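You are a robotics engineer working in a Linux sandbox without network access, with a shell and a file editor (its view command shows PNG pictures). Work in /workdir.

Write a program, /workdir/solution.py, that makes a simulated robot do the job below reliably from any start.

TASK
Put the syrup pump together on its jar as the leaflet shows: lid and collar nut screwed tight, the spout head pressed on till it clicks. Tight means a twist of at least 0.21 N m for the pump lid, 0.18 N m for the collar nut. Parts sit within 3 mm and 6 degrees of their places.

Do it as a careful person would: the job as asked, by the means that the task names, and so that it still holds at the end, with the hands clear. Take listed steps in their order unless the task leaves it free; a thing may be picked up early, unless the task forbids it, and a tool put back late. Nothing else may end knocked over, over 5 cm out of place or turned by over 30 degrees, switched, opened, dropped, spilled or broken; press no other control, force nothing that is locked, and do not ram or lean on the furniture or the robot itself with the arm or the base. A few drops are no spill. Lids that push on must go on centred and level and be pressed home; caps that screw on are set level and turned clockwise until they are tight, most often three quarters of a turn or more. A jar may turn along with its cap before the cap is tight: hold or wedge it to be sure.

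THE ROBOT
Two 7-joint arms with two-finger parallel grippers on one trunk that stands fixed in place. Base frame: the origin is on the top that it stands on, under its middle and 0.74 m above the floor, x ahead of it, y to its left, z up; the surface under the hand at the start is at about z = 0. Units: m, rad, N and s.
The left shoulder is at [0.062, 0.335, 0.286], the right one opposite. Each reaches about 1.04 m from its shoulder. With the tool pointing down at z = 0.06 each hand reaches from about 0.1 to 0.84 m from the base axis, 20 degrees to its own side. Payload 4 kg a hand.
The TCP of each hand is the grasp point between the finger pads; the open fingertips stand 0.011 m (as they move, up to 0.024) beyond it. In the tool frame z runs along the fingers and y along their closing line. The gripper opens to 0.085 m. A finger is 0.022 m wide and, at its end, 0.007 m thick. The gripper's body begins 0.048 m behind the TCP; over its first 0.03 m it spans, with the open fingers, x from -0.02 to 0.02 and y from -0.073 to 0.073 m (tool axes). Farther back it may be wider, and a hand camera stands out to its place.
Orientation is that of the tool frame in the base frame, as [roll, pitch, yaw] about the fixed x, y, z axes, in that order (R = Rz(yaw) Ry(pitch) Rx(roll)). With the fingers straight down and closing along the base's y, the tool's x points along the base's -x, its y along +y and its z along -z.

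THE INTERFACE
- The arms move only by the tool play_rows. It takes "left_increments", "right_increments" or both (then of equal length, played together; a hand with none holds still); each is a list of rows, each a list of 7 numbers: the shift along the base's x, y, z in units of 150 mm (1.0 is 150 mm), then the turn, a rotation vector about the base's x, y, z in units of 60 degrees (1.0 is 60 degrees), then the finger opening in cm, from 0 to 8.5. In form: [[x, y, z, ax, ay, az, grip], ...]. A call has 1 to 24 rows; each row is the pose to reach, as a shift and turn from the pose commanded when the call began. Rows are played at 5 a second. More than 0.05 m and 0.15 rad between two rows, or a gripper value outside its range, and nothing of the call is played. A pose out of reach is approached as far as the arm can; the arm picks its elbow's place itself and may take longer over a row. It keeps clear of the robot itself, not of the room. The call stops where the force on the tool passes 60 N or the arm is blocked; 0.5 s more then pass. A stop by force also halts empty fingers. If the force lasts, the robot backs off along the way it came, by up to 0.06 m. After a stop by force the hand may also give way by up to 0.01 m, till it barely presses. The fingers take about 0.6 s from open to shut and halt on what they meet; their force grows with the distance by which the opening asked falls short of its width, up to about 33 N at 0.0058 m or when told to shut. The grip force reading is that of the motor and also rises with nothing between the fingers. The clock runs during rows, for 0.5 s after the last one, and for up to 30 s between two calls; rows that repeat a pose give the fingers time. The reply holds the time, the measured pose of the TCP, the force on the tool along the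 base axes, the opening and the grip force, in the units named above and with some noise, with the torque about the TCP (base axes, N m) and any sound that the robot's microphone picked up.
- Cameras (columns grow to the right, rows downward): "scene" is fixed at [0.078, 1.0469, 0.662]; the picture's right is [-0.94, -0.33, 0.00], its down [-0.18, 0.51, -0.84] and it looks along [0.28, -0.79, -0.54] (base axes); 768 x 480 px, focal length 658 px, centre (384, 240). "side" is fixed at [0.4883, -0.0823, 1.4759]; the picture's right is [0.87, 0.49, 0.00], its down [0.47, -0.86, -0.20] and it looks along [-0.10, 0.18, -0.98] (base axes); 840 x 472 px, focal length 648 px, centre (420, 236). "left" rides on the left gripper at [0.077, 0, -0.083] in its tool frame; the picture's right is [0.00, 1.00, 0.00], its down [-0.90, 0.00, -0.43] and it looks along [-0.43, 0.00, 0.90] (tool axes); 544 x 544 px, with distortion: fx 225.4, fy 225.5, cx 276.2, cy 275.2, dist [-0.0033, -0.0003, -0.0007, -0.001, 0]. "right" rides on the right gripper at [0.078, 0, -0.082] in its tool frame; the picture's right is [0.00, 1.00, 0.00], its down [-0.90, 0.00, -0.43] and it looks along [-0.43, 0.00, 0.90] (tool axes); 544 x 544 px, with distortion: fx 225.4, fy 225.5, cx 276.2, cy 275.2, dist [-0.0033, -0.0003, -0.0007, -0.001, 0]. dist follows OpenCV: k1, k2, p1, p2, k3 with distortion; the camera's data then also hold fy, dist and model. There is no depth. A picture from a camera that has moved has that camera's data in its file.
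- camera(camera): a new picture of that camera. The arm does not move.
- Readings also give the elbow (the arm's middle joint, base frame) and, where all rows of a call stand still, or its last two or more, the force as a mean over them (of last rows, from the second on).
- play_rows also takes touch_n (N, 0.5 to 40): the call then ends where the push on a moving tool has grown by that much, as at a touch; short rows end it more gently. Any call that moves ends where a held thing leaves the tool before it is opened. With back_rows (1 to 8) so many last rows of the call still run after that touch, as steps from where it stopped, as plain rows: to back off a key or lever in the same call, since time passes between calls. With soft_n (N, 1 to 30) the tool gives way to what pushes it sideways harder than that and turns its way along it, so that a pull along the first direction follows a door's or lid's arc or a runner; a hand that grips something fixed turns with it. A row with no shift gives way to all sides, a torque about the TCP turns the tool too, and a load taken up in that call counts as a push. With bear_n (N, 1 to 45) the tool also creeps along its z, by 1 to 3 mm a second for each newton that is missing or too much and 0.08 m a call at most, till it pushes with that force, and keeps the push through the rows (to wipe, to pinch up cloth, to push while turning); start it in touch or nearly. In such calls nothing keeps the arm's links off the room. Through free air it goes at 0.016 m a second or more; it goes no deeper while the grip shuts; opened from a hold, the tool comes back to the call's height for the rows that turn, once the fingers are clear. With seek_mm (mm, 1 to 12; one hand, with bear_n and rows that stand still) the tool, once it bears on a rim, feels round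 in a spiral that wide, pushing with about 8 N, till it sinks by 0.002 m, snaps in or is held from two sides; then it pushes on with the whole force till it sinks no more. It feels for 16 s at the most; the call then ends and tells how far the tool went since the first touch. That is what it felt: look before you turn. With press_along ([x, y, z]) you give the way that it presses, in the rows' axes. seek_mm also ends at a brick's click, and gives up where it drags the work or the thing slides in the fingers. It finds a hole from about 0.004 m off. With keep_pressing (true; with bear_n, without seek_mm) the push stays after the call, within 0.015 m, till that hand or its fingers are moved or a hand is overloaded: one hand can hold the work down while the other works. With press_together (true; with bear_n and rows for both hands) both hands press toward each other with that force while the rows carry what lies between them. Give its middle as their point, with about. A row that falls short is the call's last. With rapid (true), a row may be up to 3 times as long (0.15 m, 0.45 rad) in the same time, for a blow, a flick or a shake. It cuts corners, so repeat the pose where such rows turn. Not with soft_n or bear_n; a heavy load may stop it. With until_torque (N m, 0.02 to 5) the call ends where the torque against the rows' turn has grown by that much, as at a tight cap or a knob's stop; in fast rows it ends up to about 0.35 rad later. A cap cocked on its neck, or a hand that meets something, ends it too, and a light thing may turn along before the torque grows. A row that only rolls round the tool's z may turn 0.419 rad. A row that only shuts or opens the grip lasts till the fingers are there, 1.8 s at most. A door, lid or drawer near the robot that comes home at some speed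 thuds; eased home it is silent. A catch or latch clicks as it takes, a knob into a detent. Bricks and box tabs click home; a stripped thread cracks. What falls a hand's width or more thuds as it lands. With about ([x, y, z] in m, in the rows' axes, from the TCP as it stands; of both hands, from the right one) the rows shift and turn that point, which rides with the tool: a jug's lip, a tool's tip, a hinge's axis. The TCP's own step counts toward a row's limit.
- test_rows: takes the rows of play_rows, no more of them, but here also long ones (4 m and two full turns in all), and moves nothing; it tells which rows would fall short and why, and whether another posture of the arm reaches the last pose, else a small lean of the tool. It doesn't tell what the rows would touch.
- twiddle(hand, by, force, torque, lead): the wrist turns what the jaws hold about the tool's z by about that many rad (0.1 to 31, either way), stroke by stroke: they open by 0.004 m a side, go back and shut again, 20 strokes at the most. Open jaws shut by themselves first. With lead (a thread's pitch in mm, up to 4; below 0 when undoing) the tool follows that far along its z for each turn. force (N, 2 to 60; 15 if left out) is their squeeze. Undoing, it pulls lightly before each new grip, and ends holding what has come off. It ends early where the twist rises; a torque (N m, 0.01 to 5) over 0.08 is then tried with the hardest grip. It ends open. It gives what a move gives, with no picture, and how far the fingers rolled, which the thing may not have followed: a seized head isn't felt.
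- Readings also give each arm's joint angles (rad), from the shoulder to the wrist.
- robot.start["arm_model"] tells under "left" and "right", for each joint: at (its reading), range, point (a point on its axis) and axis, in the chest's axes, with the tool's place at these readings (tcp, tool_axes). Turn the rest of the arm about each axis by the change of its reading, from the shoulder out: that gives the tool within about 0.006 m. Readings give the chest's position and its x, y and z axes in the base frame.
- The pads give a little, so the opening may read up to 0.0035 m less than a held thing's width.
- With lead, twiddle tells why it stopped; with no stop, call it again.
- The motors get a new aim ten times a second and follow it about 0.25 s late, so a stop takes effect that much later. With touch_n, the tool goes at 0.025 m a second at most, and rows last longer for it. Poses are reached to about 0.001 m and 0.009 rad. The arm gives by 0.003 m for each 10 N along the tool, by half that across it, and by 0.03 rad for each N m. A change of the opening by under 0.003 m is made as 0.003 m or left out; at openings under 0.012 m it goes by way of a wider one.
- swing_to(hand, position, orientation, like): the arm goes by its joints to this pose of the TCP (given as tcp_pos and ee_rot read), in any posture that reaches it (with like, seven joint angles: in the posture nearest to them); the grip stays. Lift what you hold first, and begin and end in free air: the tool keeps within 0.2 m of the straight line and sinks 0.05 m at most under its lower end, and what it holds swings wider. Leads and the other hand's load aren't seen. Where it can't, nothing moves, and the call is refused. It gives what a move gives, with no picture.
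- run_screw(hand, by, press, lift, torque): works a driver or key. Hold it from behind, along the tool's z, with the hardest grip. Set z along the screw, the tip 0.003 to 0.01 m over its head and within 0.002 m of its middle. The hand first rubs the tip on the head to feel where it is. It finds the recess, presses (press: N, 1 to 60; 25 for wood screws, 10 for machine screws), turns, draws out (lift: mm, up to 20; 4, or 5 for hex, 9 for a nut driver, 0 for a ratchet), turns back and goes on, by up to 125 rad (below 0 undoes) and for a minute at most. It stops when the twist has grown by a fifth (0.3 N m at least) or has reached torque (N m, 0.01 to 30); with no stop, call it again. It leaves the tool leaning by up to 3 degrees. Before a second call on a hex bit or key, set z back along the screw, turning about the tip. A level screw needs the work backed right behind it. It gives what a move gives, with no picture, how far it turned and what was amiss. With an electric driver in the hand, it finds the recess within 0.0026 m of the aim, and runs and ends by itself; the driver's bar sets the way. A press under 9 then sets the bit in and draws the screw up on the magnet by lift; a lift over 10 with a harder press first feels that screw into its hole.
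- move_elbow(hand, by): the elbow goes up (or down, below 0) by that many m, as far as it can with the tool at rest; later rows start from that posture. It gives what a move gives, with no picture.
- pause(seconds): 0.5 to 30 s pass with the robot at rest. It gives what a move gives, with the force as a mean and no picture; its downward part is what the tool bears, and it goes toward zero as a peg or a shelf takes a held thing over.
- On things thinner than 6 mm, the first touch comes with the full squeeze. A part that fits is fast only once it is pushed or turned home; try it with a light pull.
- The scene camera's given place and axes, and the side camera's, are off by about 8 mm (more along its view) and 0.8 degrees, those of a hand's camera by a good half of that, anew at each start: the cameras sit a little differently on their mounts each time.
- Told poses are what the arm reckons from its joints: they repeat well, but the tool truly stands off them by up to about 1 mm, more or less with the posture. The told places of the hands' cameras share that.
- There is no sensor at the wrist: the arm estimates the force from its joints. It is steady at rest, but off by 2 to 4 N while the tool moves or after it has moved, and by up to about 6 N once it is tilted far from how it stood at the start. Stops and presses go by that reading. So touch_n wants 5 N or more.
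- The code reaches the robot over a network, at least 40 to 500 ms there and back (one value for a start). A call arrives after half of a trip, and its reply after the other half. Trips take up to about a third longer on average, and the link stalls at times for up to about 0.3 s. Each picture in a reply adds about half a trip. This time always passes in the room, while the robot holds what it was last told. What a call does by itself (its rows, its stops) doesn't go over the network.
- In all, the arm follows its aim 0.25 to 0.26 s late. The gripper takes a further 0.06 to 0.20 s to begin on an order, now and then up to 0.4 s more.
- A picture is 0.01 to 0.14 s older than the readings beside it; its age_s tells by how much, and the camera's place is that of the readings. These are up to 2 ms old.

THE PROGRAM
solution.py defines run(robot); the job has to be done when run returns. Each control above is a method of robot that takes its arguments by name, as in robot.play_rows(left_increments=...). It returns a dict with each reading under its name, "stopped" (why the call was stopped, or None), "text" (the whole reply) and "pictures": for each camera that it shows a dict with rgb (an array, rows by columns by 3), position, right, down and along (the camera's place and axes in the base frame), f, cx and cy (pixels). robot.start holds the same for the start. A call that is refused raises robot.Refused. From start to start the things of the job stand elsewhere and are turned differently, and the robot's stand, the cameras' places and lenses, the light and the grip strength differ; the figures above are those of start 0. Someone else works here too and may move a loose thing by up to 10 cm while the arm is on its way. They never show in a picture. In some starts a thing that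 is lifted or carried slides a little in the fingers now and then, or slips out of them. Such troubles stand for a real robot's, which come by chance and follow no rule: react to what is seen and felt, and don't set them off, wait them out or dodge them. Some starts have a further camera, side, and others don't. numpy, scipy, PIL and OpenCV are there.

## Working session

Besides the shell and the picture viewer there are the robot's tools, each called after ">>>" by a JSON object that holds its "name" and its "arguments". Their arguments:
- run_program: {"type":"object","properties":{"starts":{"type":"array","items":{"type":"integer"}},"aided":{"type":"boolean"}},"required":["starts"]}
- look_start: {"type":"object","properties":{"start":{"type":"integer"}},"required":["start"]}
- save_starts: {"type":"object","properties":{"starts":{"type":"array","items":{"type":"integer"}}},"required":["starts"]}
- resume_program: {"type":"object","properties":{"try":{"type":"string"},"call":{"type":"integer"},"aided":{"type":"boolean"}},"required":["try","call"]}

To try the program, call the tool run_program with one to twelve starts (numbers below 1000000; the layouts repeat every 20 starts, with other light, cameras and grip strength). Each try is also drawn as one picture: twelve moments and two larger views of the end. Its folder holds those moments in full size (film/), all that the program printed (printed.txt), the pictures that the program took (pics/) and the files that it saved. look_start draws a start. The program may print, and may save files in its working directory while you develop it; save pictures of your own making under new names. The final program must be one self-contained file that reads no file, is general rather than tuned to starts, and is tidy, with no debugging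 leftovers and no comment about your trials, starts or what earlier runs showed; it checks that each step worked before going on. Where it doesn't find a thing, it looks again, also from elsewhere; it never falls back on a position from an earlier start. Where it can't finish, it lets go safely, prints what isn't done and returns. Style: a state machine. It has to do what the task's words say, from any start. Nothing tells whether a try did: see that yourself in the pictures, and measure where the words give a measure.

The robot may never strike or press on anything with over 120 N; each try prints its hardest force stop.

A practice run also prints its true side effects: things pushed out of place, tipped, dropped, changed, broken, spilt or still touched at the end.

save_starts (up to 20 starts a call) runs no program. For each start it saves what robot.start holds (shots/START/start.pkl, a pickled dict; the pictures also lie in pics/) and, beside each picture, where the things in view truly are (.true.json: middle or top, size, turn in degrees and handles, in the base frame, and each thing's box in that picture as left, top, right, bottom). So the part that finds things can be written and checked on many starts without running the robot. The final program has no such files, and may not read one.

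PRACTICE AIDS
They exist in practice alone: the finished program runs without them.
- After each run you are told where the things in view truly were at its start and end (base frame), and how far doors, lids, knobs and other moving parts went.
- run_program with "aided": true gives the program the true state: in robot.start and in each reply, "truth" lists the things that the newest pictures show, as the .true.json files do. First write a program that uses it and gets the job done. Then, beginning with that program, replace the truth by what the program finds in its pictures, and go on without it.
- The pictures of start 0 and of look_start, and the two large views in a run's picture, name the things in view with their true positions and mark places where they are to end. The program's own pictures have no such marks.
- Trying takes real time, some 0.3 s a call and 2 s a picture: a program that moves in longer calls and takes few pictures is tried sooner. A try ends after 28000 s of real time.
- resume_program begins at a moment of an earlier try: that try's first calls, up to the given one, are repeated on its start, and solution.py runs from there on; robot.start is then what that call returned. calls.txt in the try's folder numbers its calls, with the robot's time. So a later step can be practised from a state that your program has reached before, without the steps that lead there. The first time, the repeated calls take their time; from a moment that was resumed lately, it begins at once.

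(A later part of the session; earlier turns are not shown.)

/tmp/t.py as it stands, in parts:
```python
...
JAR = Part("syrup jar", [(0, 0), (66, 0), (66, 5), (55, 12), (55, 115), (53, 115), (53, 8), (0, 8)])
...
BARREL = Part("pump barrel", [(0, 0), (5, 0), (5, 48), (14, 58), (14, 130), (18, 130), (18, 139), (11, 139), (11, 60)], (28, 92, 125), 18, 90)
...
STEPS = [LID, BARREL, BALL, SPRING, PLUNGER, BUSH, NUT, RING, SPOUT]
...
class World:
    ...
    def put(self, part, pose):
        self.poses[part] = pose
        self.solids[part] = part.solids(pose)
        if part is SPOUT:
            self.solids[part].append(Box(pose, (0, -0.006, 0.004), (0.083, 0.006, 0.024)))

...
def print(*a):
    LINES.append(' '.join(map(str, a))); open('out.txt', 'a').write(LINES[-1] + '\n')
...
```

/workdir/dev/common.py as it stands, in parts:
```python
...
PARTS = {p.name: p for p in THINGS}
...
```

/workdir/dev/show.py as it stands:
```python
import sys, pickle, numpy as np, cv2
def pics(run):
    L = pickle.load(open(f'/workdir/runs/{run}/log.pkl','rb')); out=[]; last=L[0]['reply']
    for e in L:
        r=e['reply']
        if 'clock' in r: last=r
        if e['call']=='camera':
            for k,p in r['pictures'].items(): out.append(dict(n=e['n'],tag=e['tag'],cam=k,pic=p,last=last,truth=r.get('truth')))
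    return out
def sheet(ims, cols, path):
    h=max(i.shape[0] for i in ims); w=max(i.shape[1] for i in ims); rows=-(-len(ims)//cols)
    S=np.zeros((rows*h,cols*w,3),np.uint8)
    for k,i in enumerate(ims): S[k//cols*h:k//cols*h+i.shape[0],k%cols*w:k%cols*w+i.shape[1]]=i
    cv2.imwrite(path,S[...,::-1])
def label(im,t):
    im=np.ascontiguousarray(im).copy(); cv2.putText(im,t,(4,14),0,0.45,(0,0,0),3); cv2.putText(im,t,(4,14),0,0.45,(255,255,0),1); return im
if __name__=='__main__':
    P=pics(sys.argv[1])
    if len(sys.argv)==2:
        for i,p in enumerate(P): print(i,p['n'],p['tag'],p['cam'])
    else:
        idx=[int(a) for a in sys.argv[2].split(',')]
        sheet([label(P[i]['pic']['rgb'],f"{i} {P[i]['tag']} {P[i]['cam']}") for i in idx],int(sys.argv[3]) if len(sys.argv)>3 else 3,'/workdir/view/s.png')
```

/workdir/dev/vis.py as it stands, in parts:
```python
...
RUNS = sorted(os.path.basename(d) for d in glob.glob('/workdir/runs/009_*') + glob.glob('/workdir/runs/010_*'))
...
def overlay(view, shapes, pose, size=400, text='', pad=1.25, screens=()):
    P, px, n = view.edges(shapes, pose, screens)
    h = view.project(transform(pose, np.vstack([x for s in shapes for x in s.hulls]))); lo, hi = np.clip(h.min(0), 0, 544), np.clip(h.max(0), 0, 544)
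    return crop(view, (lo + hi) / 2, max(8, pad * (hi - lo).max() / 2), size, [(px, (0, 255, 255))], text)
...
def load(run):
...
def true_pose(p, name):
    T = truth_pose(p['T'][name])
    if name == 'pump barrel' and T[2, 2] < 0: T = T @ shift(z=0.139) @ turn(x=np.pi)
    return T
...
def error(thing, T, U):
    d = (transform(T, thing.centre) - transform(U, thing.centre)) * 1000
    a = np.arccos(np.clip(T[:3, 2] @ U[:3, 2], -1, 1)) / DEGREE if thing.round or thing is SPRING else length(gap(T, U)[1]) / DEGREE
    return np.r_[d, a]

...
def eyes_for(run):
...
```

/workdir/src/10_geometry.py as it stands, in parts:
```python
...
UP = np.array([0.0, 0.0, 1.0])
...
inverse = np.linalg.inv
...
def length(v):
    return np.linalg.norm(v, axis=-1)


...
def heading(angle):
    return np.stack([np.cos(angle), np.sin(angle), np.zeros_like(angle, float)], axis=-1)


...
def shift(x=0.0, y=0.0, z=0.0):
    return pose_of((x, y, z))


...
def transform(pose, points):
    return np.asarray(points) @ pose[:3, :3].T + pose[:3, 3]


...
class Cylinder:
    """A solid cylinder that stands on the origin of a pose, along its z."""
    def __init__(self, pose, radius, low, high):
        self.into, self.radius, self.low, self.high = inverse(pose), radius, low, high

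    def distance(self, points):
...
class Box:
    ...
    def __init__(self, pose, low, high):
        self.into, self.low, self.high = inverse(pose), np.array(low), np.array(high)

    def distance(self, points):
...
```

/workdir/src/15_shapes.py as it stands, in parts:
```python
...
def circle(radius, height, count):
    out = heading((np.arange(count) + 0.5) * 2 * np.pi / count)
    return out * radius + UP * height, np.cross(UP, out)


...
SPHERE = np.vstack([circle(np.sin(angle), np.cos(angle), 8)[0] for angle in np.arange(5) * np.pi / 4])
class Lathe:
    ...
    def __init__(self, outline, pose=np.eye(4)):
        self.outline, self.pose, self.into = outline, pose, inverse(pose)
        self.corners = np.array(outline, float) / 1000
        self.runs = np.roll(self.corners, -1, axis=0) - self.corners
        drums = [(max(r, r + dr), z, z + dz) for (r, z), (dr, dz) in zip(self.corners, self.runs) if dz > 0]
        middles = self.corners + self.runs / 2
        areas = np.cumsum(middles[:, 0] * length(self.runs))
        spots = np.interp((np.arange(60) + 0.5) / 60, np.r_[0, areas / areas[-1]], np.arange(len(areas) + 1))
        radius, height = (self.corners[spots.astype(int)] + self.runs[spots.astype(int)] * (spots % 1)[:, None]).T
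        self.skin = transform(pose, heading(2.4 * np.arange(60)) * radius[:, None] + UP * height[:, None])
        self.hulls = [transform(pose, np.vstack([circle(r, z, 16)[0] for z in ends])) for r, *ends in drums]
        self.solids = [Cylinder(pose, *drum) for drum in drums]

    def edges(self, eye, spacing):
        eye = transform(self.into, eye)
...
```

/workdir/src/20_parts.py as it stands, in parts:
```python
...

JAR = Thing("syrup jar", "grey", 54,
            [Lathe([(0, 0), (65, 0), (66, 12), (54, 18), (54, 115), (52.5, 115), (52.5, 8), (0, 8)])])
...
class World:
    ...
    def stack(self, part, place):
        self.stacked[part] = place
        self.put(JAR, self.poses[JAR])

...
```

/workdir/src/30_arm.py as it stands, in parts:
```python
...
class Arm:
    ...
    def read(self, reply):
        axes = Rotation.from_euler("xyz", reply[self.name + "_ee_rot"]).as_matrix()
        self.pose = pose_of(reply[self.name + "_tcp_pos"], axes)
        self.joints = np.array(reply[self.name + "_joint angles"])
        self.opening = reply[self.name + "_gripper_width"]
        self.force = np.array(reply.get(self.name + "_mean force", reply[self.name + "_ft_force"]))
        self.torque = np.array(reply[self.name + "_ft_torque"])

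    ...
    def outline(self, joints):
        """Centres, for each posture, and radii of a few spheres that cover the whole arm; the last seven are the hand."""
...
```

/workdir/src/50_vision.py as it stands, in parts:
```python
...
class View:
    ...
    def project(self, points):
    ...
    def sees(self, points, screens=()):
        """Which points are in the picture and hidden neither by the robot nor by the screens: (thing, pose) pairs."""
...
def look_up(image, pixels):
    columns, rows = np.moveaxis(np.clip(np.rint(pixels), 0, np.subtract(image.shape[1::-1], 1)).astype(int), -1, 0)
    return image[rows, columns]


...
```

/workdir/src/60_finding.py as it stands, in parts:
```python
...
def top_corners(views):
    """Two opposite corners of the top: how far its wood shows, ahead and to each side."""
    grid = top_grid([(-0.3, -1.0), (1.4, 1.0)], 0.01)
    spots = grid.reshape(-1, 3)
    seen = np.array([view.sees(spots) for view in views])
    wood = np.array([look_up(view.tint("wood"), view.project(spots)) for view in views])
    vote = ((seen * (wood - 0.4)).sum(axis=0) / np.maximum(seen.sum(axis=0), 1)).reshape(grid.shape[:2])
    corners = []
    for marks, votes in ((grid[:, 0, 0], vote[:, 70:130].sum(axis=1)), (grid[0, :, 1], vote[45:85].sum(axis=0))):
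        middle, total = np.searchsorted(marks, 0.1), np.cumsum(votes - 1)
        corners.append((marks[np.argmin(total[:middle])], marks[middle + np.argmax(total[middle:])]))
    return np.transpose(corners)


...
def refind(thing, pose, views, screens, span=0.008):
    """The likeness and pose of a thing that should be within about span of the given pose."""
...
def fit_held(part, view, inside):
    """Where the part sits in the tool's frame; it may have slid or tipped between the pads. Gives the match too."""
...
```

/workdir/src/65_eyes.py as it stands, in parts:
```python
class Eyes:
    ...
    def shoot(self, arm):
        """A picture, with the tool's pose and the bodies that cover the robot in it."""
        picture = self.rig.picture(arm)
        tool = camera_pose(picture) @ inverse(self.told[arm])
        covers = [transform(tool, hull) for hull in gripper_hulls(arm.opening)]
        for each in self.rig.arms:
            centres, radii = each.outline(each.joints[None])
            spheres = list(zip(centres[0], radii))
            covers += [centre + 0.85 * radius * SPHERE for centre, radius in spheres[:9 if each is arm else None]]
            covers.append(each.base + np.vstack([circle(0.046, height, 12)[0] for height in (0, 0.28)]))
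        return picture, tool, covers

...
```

View /workdir/view/s.png

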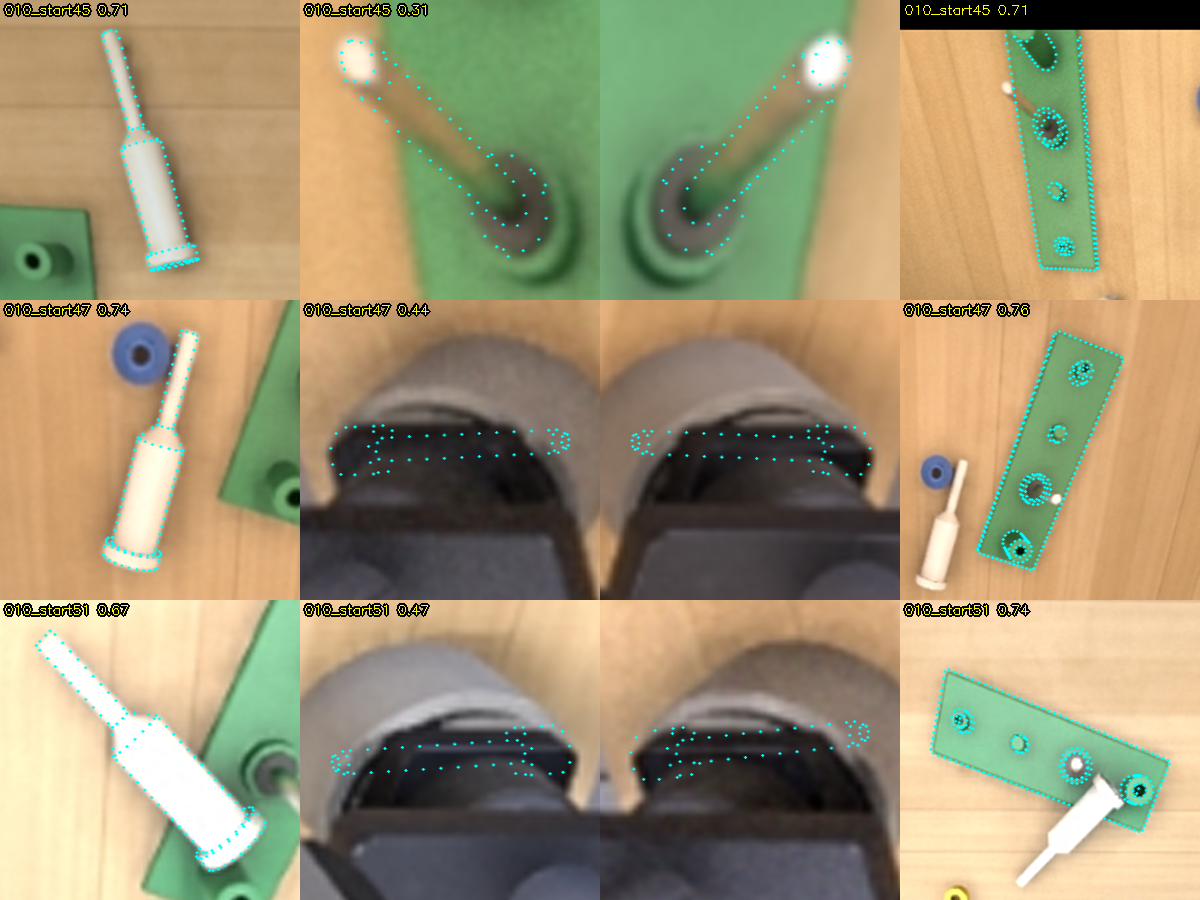

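```bash
cd /workdir && python3 - <<'E'
p='/workdir/src/60_finding.py'; s=open(p).read()
s=s.replace('''    seen = np.array([view.sees(spots) for view in views])
''','''    seen = np.array([view.sees(spots) & (look_up(view.tones[..., 0], view.project(spots)) < 245) for view in views])
''').replace("np.cumsum(votes - 1)","np.cumsum(votes + 0.5)")
open(p,'w').write(s)
p='/workdir/src/65_eyes.py'; s=open(p).read()
s=s.replace('''        for each in self.rig.arms:
            centres, radii = each.outline(each.joints[None])
            spheres = list(zip(centres[0], radii))
            covers += [centre + 0.85 * radius * SPHERE for centre, radius in spheres[:9 if each is arm else None]]
            covers.append(each.base + np.vstack([circle(0.046, height, 12)[0] for height in (0, 0.28)]))
''','''        covers += [post.hull() for post in self.world.posts]
        for each in self.rig.arms:
            centres, radii = each.outline(each.joints[None])
            spheres = list(zip(centres[0], radii))
            covers += [centre + 0.85 * radius * SPHERE for centre, radius in spheres[:9 if each is arm else None]]
''')
open(p,'w').write(s)
p='/workdir/src/10_geometry.py'; s=open(p).read()
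s=s.replace('''        self.into, self.radius, self.low, self.high = inverse(pose), radius, low, high
''','''        self.pose, self.into, self.radius, self.low, self.high = pose, inverse(pose), radius, low, high

    def hull(self):
        around = self.radius * heading(np.arange(16) * np.pi / 8)
        return transform(self.pose, np.vstack([around + UP * self.low, around + UP * self.high]))
''').replace('''        self.into, self.low, self.high = inverse(pose), np.array(low), np.array(high)
''','''        self.pose, self.into, self.low, self.high = pose, inverse(pose), np.array(low), np.array(high)

    def hull(self):
        return transform(self.pose, np.where(list(np.ndindex(2, 2, 2)), self.high, self.low))
''')
open(p,'w').write(s)
p='/workdir/src/15_shapes.py'; s=open(p).read()
s=s.replace('''        self.hulls = [transform(pose, np.vstack([circle(r, z, 16)[0] for z in ends])) for r, *ends in drums]
        self.solids = [Cylinder(pose, *drum) for drum in drums]
''','''        self.solids = [Cylinder(pose, *drum) for drum in drums]
        self.hulls = [solid.hull() for solid in self.solids]
''')
open(p,'w').write(s)
E
cat > /tmp/l.py <<'E'
exec(open('/workdir/dev/vis.py').read())
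ims=[]
for run in RUNS[3:7]:
    P,eyes,look=eyes_for(run)
    for i in (0,5):
        v=look(P[i]); im=v.rgb.copy(); im[v.free==0]=(im[v.free==0]*0.6+np.array([0,100,0])).astype(np.uint8); ims.append(cv2.resize(im,(440,440)))
sheet(ims,4,'/workdir/view/s.png')
E
python3 /tmp/l.py
```

```text
(no output)
```

View /workdir/view/s.png

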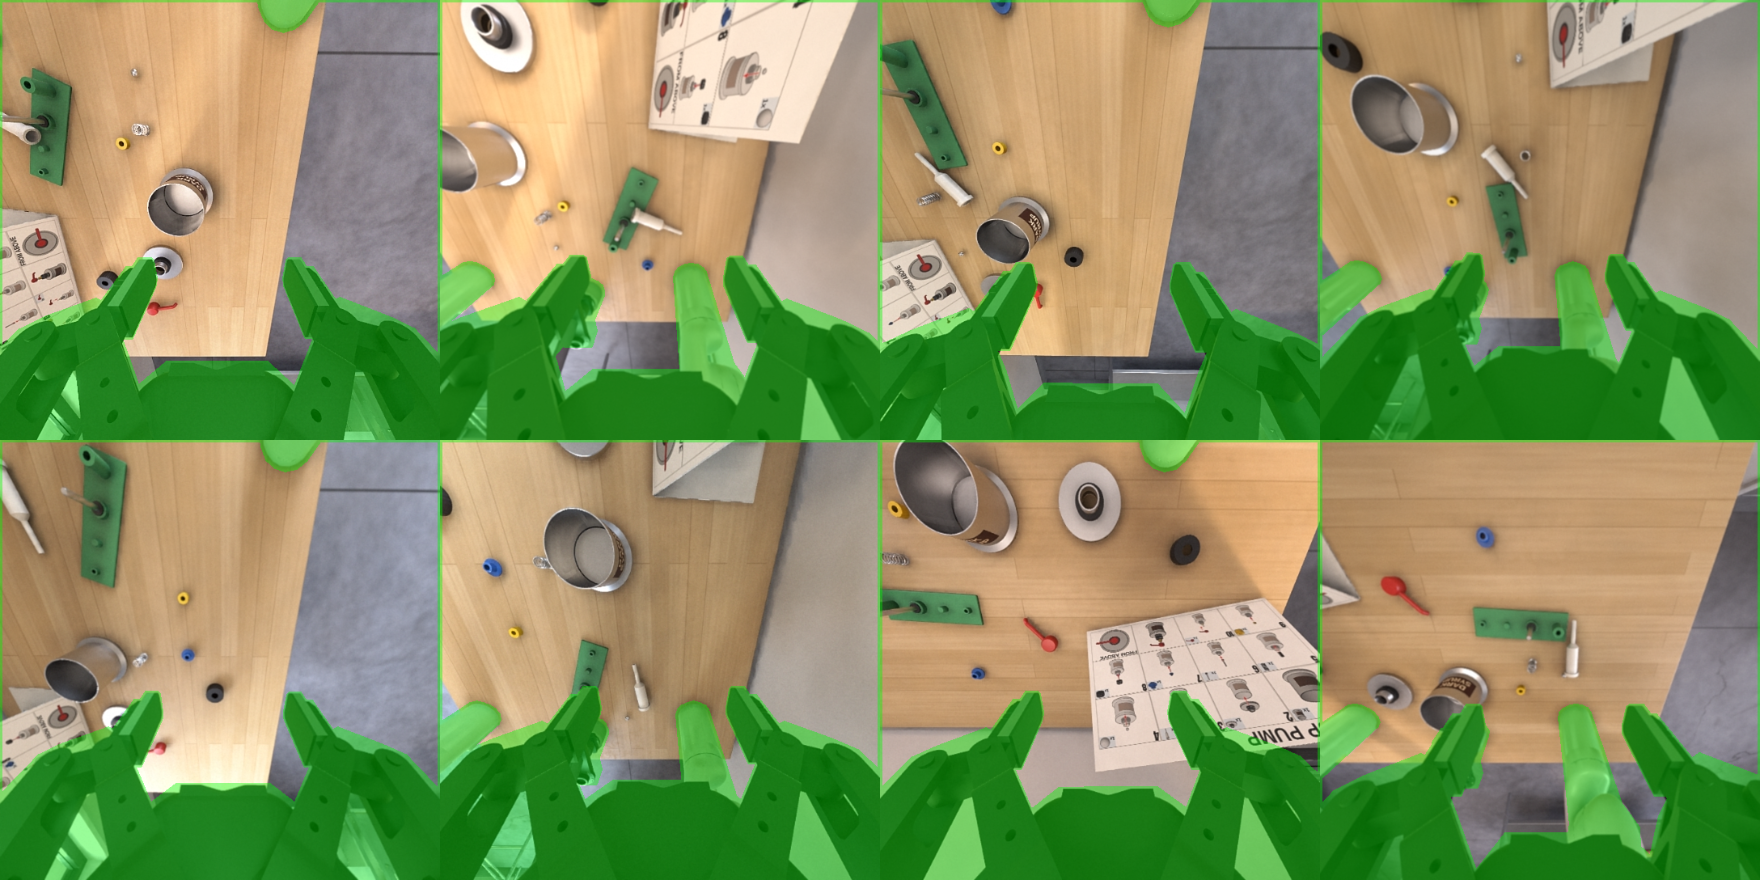

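```bash
cd /workdir && cat > dev/t_close.py <<'E'
exec(open('/workdir/dev/vis.py').read())
import collections
rng=np.random.default_rng(0); R=collections.defaultdict(list)
def set_truth(W,p,skip=()):
    W.poses={}; W.stacked={}
    for n in p['T']:
        if n in PARTS and PARTS[n] not in skip:
            T=true_pose(p,n)
            if abs(T[2,2])>0.999 and T[2,3]<0.003: T[2,3]=0
            W.poses[PARTS[n]]=T
for run in RUNS[int(sys.argv[1])::2]:
    P,eyes,look=eyes_for(run); W=eyes.world; inside0=None
    for p in P:
        kind,_,name=p['tag'].partition(' ')
        if name not in p['T']: continue
        th=PARTS[name]
        if th is BARREL and run[-2:] in('45','47'): continue
        if kind=='hover':
            v=look(p); set_truth(W,p); U=W.poses[th].copy()
            W.poses[th]=shift(*rng.normal(0,0.002,2))@U; sc,T=eyes.refind(th,[v]); 
            fs=[]
            for k in range(2):
                W.poses[th]=shift(*(heading(rng.uniform(0,7))*(0.02+2*th.size)))@U; fs.append(eyes.refind(th,[v])[0])
            R['hover',name].append((run[-2:],sc,max(fs),*error(th,T,U)))
        if kind in('look','over'):
            v=look(p); U=true_pose(p,name); ins=inverse(v.tool)@U
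            guess=shift(rng.normal(0,0.0004))@inverse(v.tool)@shift(z=rng.choice([0,0,0.004]))@U
            m,I=fit_held(th,v,guess); R['held',name].append((run[-2:],m,0,*(transform(I,th.centre)-transform(ins,th.centre))*1000,error(th,I,ins)[3]))
            if 'syrup jar' in p['T'] and run[-2:]!='47':
                set_truth(W,p,[th]); J=W.poses[JAR].copy()
                for q in STEPS[:STEPS.index(th)]:
                    if q in W.poses and length(W.poses[q][:2,3]-J[:2,3])<0.005: W.stack(q,shift(z=W.poses[q][2,3]))
                W.put(JAR,shift(*rng.normal(0,0.002,2))@J); sc,T=eyes.refind(JAR,[v],[(th,U)])
                W.put(JAR,shift(0.04,0.03)@J); fs=eyes.refind(JAR,[v],[(th,U)])[0]
                R['stack '+kind,name].append((run[-2:],sc,fs,*error(JAR,T,J)))
pickle.dump(dict(R),open(f'/tmp/r{sys.argv[1]}.pkl','wb'))
E
cat > dev/t_sum.py <<'E'
import pickle,numpy as np,collections
np.set_printoptions(precision=2,suppress=True,linewidth=170)
R=collections.defaultdict(list)
for i in (0,1):
    for k,v in pickle.load(open(f'/tmp/r{i}.pkl','rb')).items(): R[k]+=v
for k in sorted(R):
    A=np.array([r[1:] for r in R[k]]); bad=[r[0] for r in R[k] if np.linalg.norm(r[3:6])>2 or r[6]>3]
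    print(f'{k[0]:10} {k[1][-7:]:7} n={len(A):2} sc {A[:,0].min():.2f}-{np.median(A[:,0]):.2f} false<={A[:,1].max():.2f} med',np.median(A[:,2:],0),'rms',np.sqrt((A[:,2:]**2).mean(0)),bad)
E
export OMP_NUM_THREADS=1 OPENBLAS_NUM_THREADS=1; time (python3 dev/t_close.py 0 & python3 dev/t_close.py 1; wait); python3 dev/t_sum.py
```

```text
held       lar nut n=18 sc 0.43-0.58 false<=0.00 med [ 0.01 -0.36 -0.32  0.27] rms [0.46 0.68 0.67 0.42] []
held       de bush n=18 sc 0.32-0.46 false<=0.00 med [-0.22 -0.11  0.12  0.52] rms [0.51 0.21 0.95 0.81] ['34']
held       on ring n=14 sc 0.36-0.58 false<=0.00 med [-0.24 -0.21 -0.22  1.16] rms [0.49 0.35 1.25 1.27] ['34']
held        barrel n=18 sc 0.33-0.51 false<=0.00 med [-0.35 -0.15  0.67  0.53] rms [1.66 0.54 1.09 0.73] ['42', '56', '56', '34', '43', '43']
held       ump lid n=26 sc 0.13-0.48 false<=0.00 med [ 0.11 -0.02 -0.32  0.28] rms [0.81 0.46 0.9  0.53] ['44', '34', '34']
held       plunger n=20 sc 0.36-0.58 false<=0.00 med [-0.09 -0.55 -0.34  0.3 ] rms [0.46 0.78 0.67 0.37] []
held        spring n=20 sc 0.26-0.36 false<=0.00 med [ 0.05 -0.05 -0.42  0.64] rms [0.53 0.17 1.64 2.32] ['42', '47', '34', '41', '51']
held       ut head n=13 sc 0.52-0.60 false<=0.00 med [-0.3   0.17 -0.37  0.42] rms [0.73 0.5  0.79 0.67] ['43', '51']
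held       ve ball n=20 sc 0.16-0.29 false<=0.00 med [ 0.11 -0.02 -0.52  0.17] rms [0.47 0.08 1.87 3.87] ['20', '20', '39', '42', '56', '41', '41', '49', '51']
hover      lar nut n= 9 sc 0.65-0.78 false<=0.14 med [-0.21  0.46  0.    0.  ] rms [0.73 0.63 0.09 0.  ] []
hover      de bush n=11 sc 0.00-0.76 false<=0.02 med [-0.05 -0.25  0.04  0.  ] rms [0.57 1.13 0.05 0.  ] ['42']
hover      on ring n= 7 sc 0.75-0.79 false<=0.03 med [-0.12  0.12 -0.    0.  ] rms [0.77 0.58 0.02 0.  ] []
hover       barrel n=10 sc 0.37-0.78 false<=0.37 med [ 0.   -0.28  0.59  0.91] rms [1.79 4.86 0.88 1.81] ['20', '34', '43', '49', '51']
hover      ump lid n=17 sc 0.81-0.87 false<=0.21 med [-0.11 -0.09 -0.1   0.  ] rms [0.76 0.62 0.11 0.  ] []
hover      plunger n=10 sc 0.33-0.39 false<=0.10 med [ 0.01 -0.12  0.    0.  ] rms [1.13 0.61 0.01 0.  ] []
hover       spring n=10 sc 0.46-0.60 false<=0.10 med [-0.18 -0.84 -0.    0.  ] rms [1.42 0.95 0.   0.  ] ['56', '34']
hover      ut head n= 7 sc 0.69-0.75 false<=0.13 med [ 0.05 -0.52  0.01  0.3 ] rms [0.55 1.01 0.02 0.51] []
hover      ve ball n=10 sc 0.42-0.56 false<=0.05 med [-0.32  0.45 -0.    0.  ] rms [1.26 1.15 0.   0.  ] ['20', '39']
stack look lar nut n= 8 sc 0.80-0.83 false<=0.20 med [ 0.46  0.11 -0.1   0.  ] rms [0.66 1.15 0.15 0.  ] ['56']
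stack look de bush n= 8 sc 0.86-0.90 false<=0.26 med [ 0.04  0.1  -0.1   0.  ] rms [0.45 1.05 0.12 0.  ] []
stack look on ring n= 6 sc 0.82-0.85 false<=0.19 med [-0.11 -0.03 -0.16  0.  ] rms [0.95 0.8  0.16 0.  ] []
stack look  barrel n= 9 sc 0.00-0.44 false<=0.37 med [ 0.35 -0.31  0.    0.  ] rms [1.19 1.61 0.01 0.  ] ['42', '56', '41']
stack look ump lid n=12 sc 0.73-0.78 false<=0.33 med [ 0.   -0.48 -0.01  0.  ] rms [0.89 1.21 0.05 0.  ] ['43']
stack look plunger n= 9 sc 0.89-0.91 false<=0.29 med [-0.21 -0.59 -0.16  0.  ] rms [0.79 0.9  0.18 0.  ] []
stack look  spring n= 9 sc 0.89-0.91 false<=0.29 med [-0.47 -0.36 -0.19  0.  ] rms [0.91 0.62 0.21 0.  ] []
stack look ut head n= 5 sc 0.71-0.84 false<=0.18 med [-0.36 -0.39 -0.11  0.  ] rms [0.59 0.69 0.14 0.  ] []
stack look ve ball n= 9 sc 0.86-0.89 false<=0.31 med [ 0.19  0.48 -0.24  0.  ] rms [0.94 1.14 0.2  0.  ] ['39']
stack over lar nut n= 8 sc 0.70-0.74 false<=0.31 med [ 0.24 -0.03 -0.09  0.  ] rms [0.86 1.16 0.09 0.  ] ['56']
stack over de bush n= 8 sc 0.79-0.85 false<=0.28 med [-0.09  0.13 -0.1   0.  ] rms [0.53 1.19 0.12 0.  ] ['34']
stack over on ring n= 6 sc 0.79-0.82 false<=0.23 med [-0.05  0.13 -0.09  0.  ] rms [0.94 0.76 0.08 0.  ] []
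stack over  barrel n= 9 sc 0.49-0.63 false<=0.38 med [0.02 0.18 0.   0.  ] rms [0.95 1.75 0.1  0.  ] ['39', '42', '56']
stack over ump lid n=12 sc 0.28-0.50 false<=0.42 med [-0.57 -0.1  -0.01  0.  ] rms [3.03 2.47 0.02 0.  ] ['20', '44']
stack over plunger n= 9 sc 0.85-0.88 false<=0.34 med [-0.29 -0.57 -0.15  0.  ] rms [0.8  0.92 0.17 0.  ] []
stack over  spring n= 9 sc 0.79-0.83 false<=0.33 med [-0.12 -0.19 -0.06  0.  ] rms [1.1  0.79 0.07 0.  ] ['34']
stack over ut head n= 6 sc 0.33-0.79 false<=0.24 med [-0.36 -0.19 -0.07  0.  ] rms [0.92 0.6  0.08 0.  ] []
stack over ve ball n= 9 sc 0.66-0.81 false<=0.37 med [-0.27  0.58 -0.03  0.  ] rms [0.87 1.07 0.17 0.  ] []
real	0m39.566s
user	1m11.891s
sys	0m1.832s
```

```bash
cd /workdir && cat > /tmp/l.py <<'E'
exec(open('/workdir/dev/vis.py').read())
ims=[]
for run in ('009_start20','009_start34','010_start43','010_start49','010_start51','010_start42'):
    P,eyes,look=eyes_for(run); W=eyes.world
    p=[p for p in P if p['tag']=='hover pump barrel'][0]; v=look(p); U=true_pose(p,'pump barrel'); W.poses={BARREL:U}
    sc,T=eyes.refind(BARREL,[v]); ims.append(overlay(v,BARREL.shapes,T,400,f"{run} {sc:.2f} {error(BARREL,T,U).round(1)}",pad=1.5))
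for run,n in (('010_start42','pump spring'),('010_start41','valve ball')):
    P,eyes,look=eyes_for(run); p=[p for p in P if p['tag']=='over '+n][0]; v=look(p); U=true_pose(p,n)
    m,I=fit_held(PARTS[n],v,inverse(v.tool)@U); ims.append(overlay(v,PARTS[n].shapes,v.tool@I,400,f"{m:.2f} {error(PARTS[n],I,inverse(v.tool)@U).round(1)}",pad=1.8))
sheet(ims,4,'/workdir/view/s.png')
E
python3 /tmp/l.py
```

```text
(no output)
```

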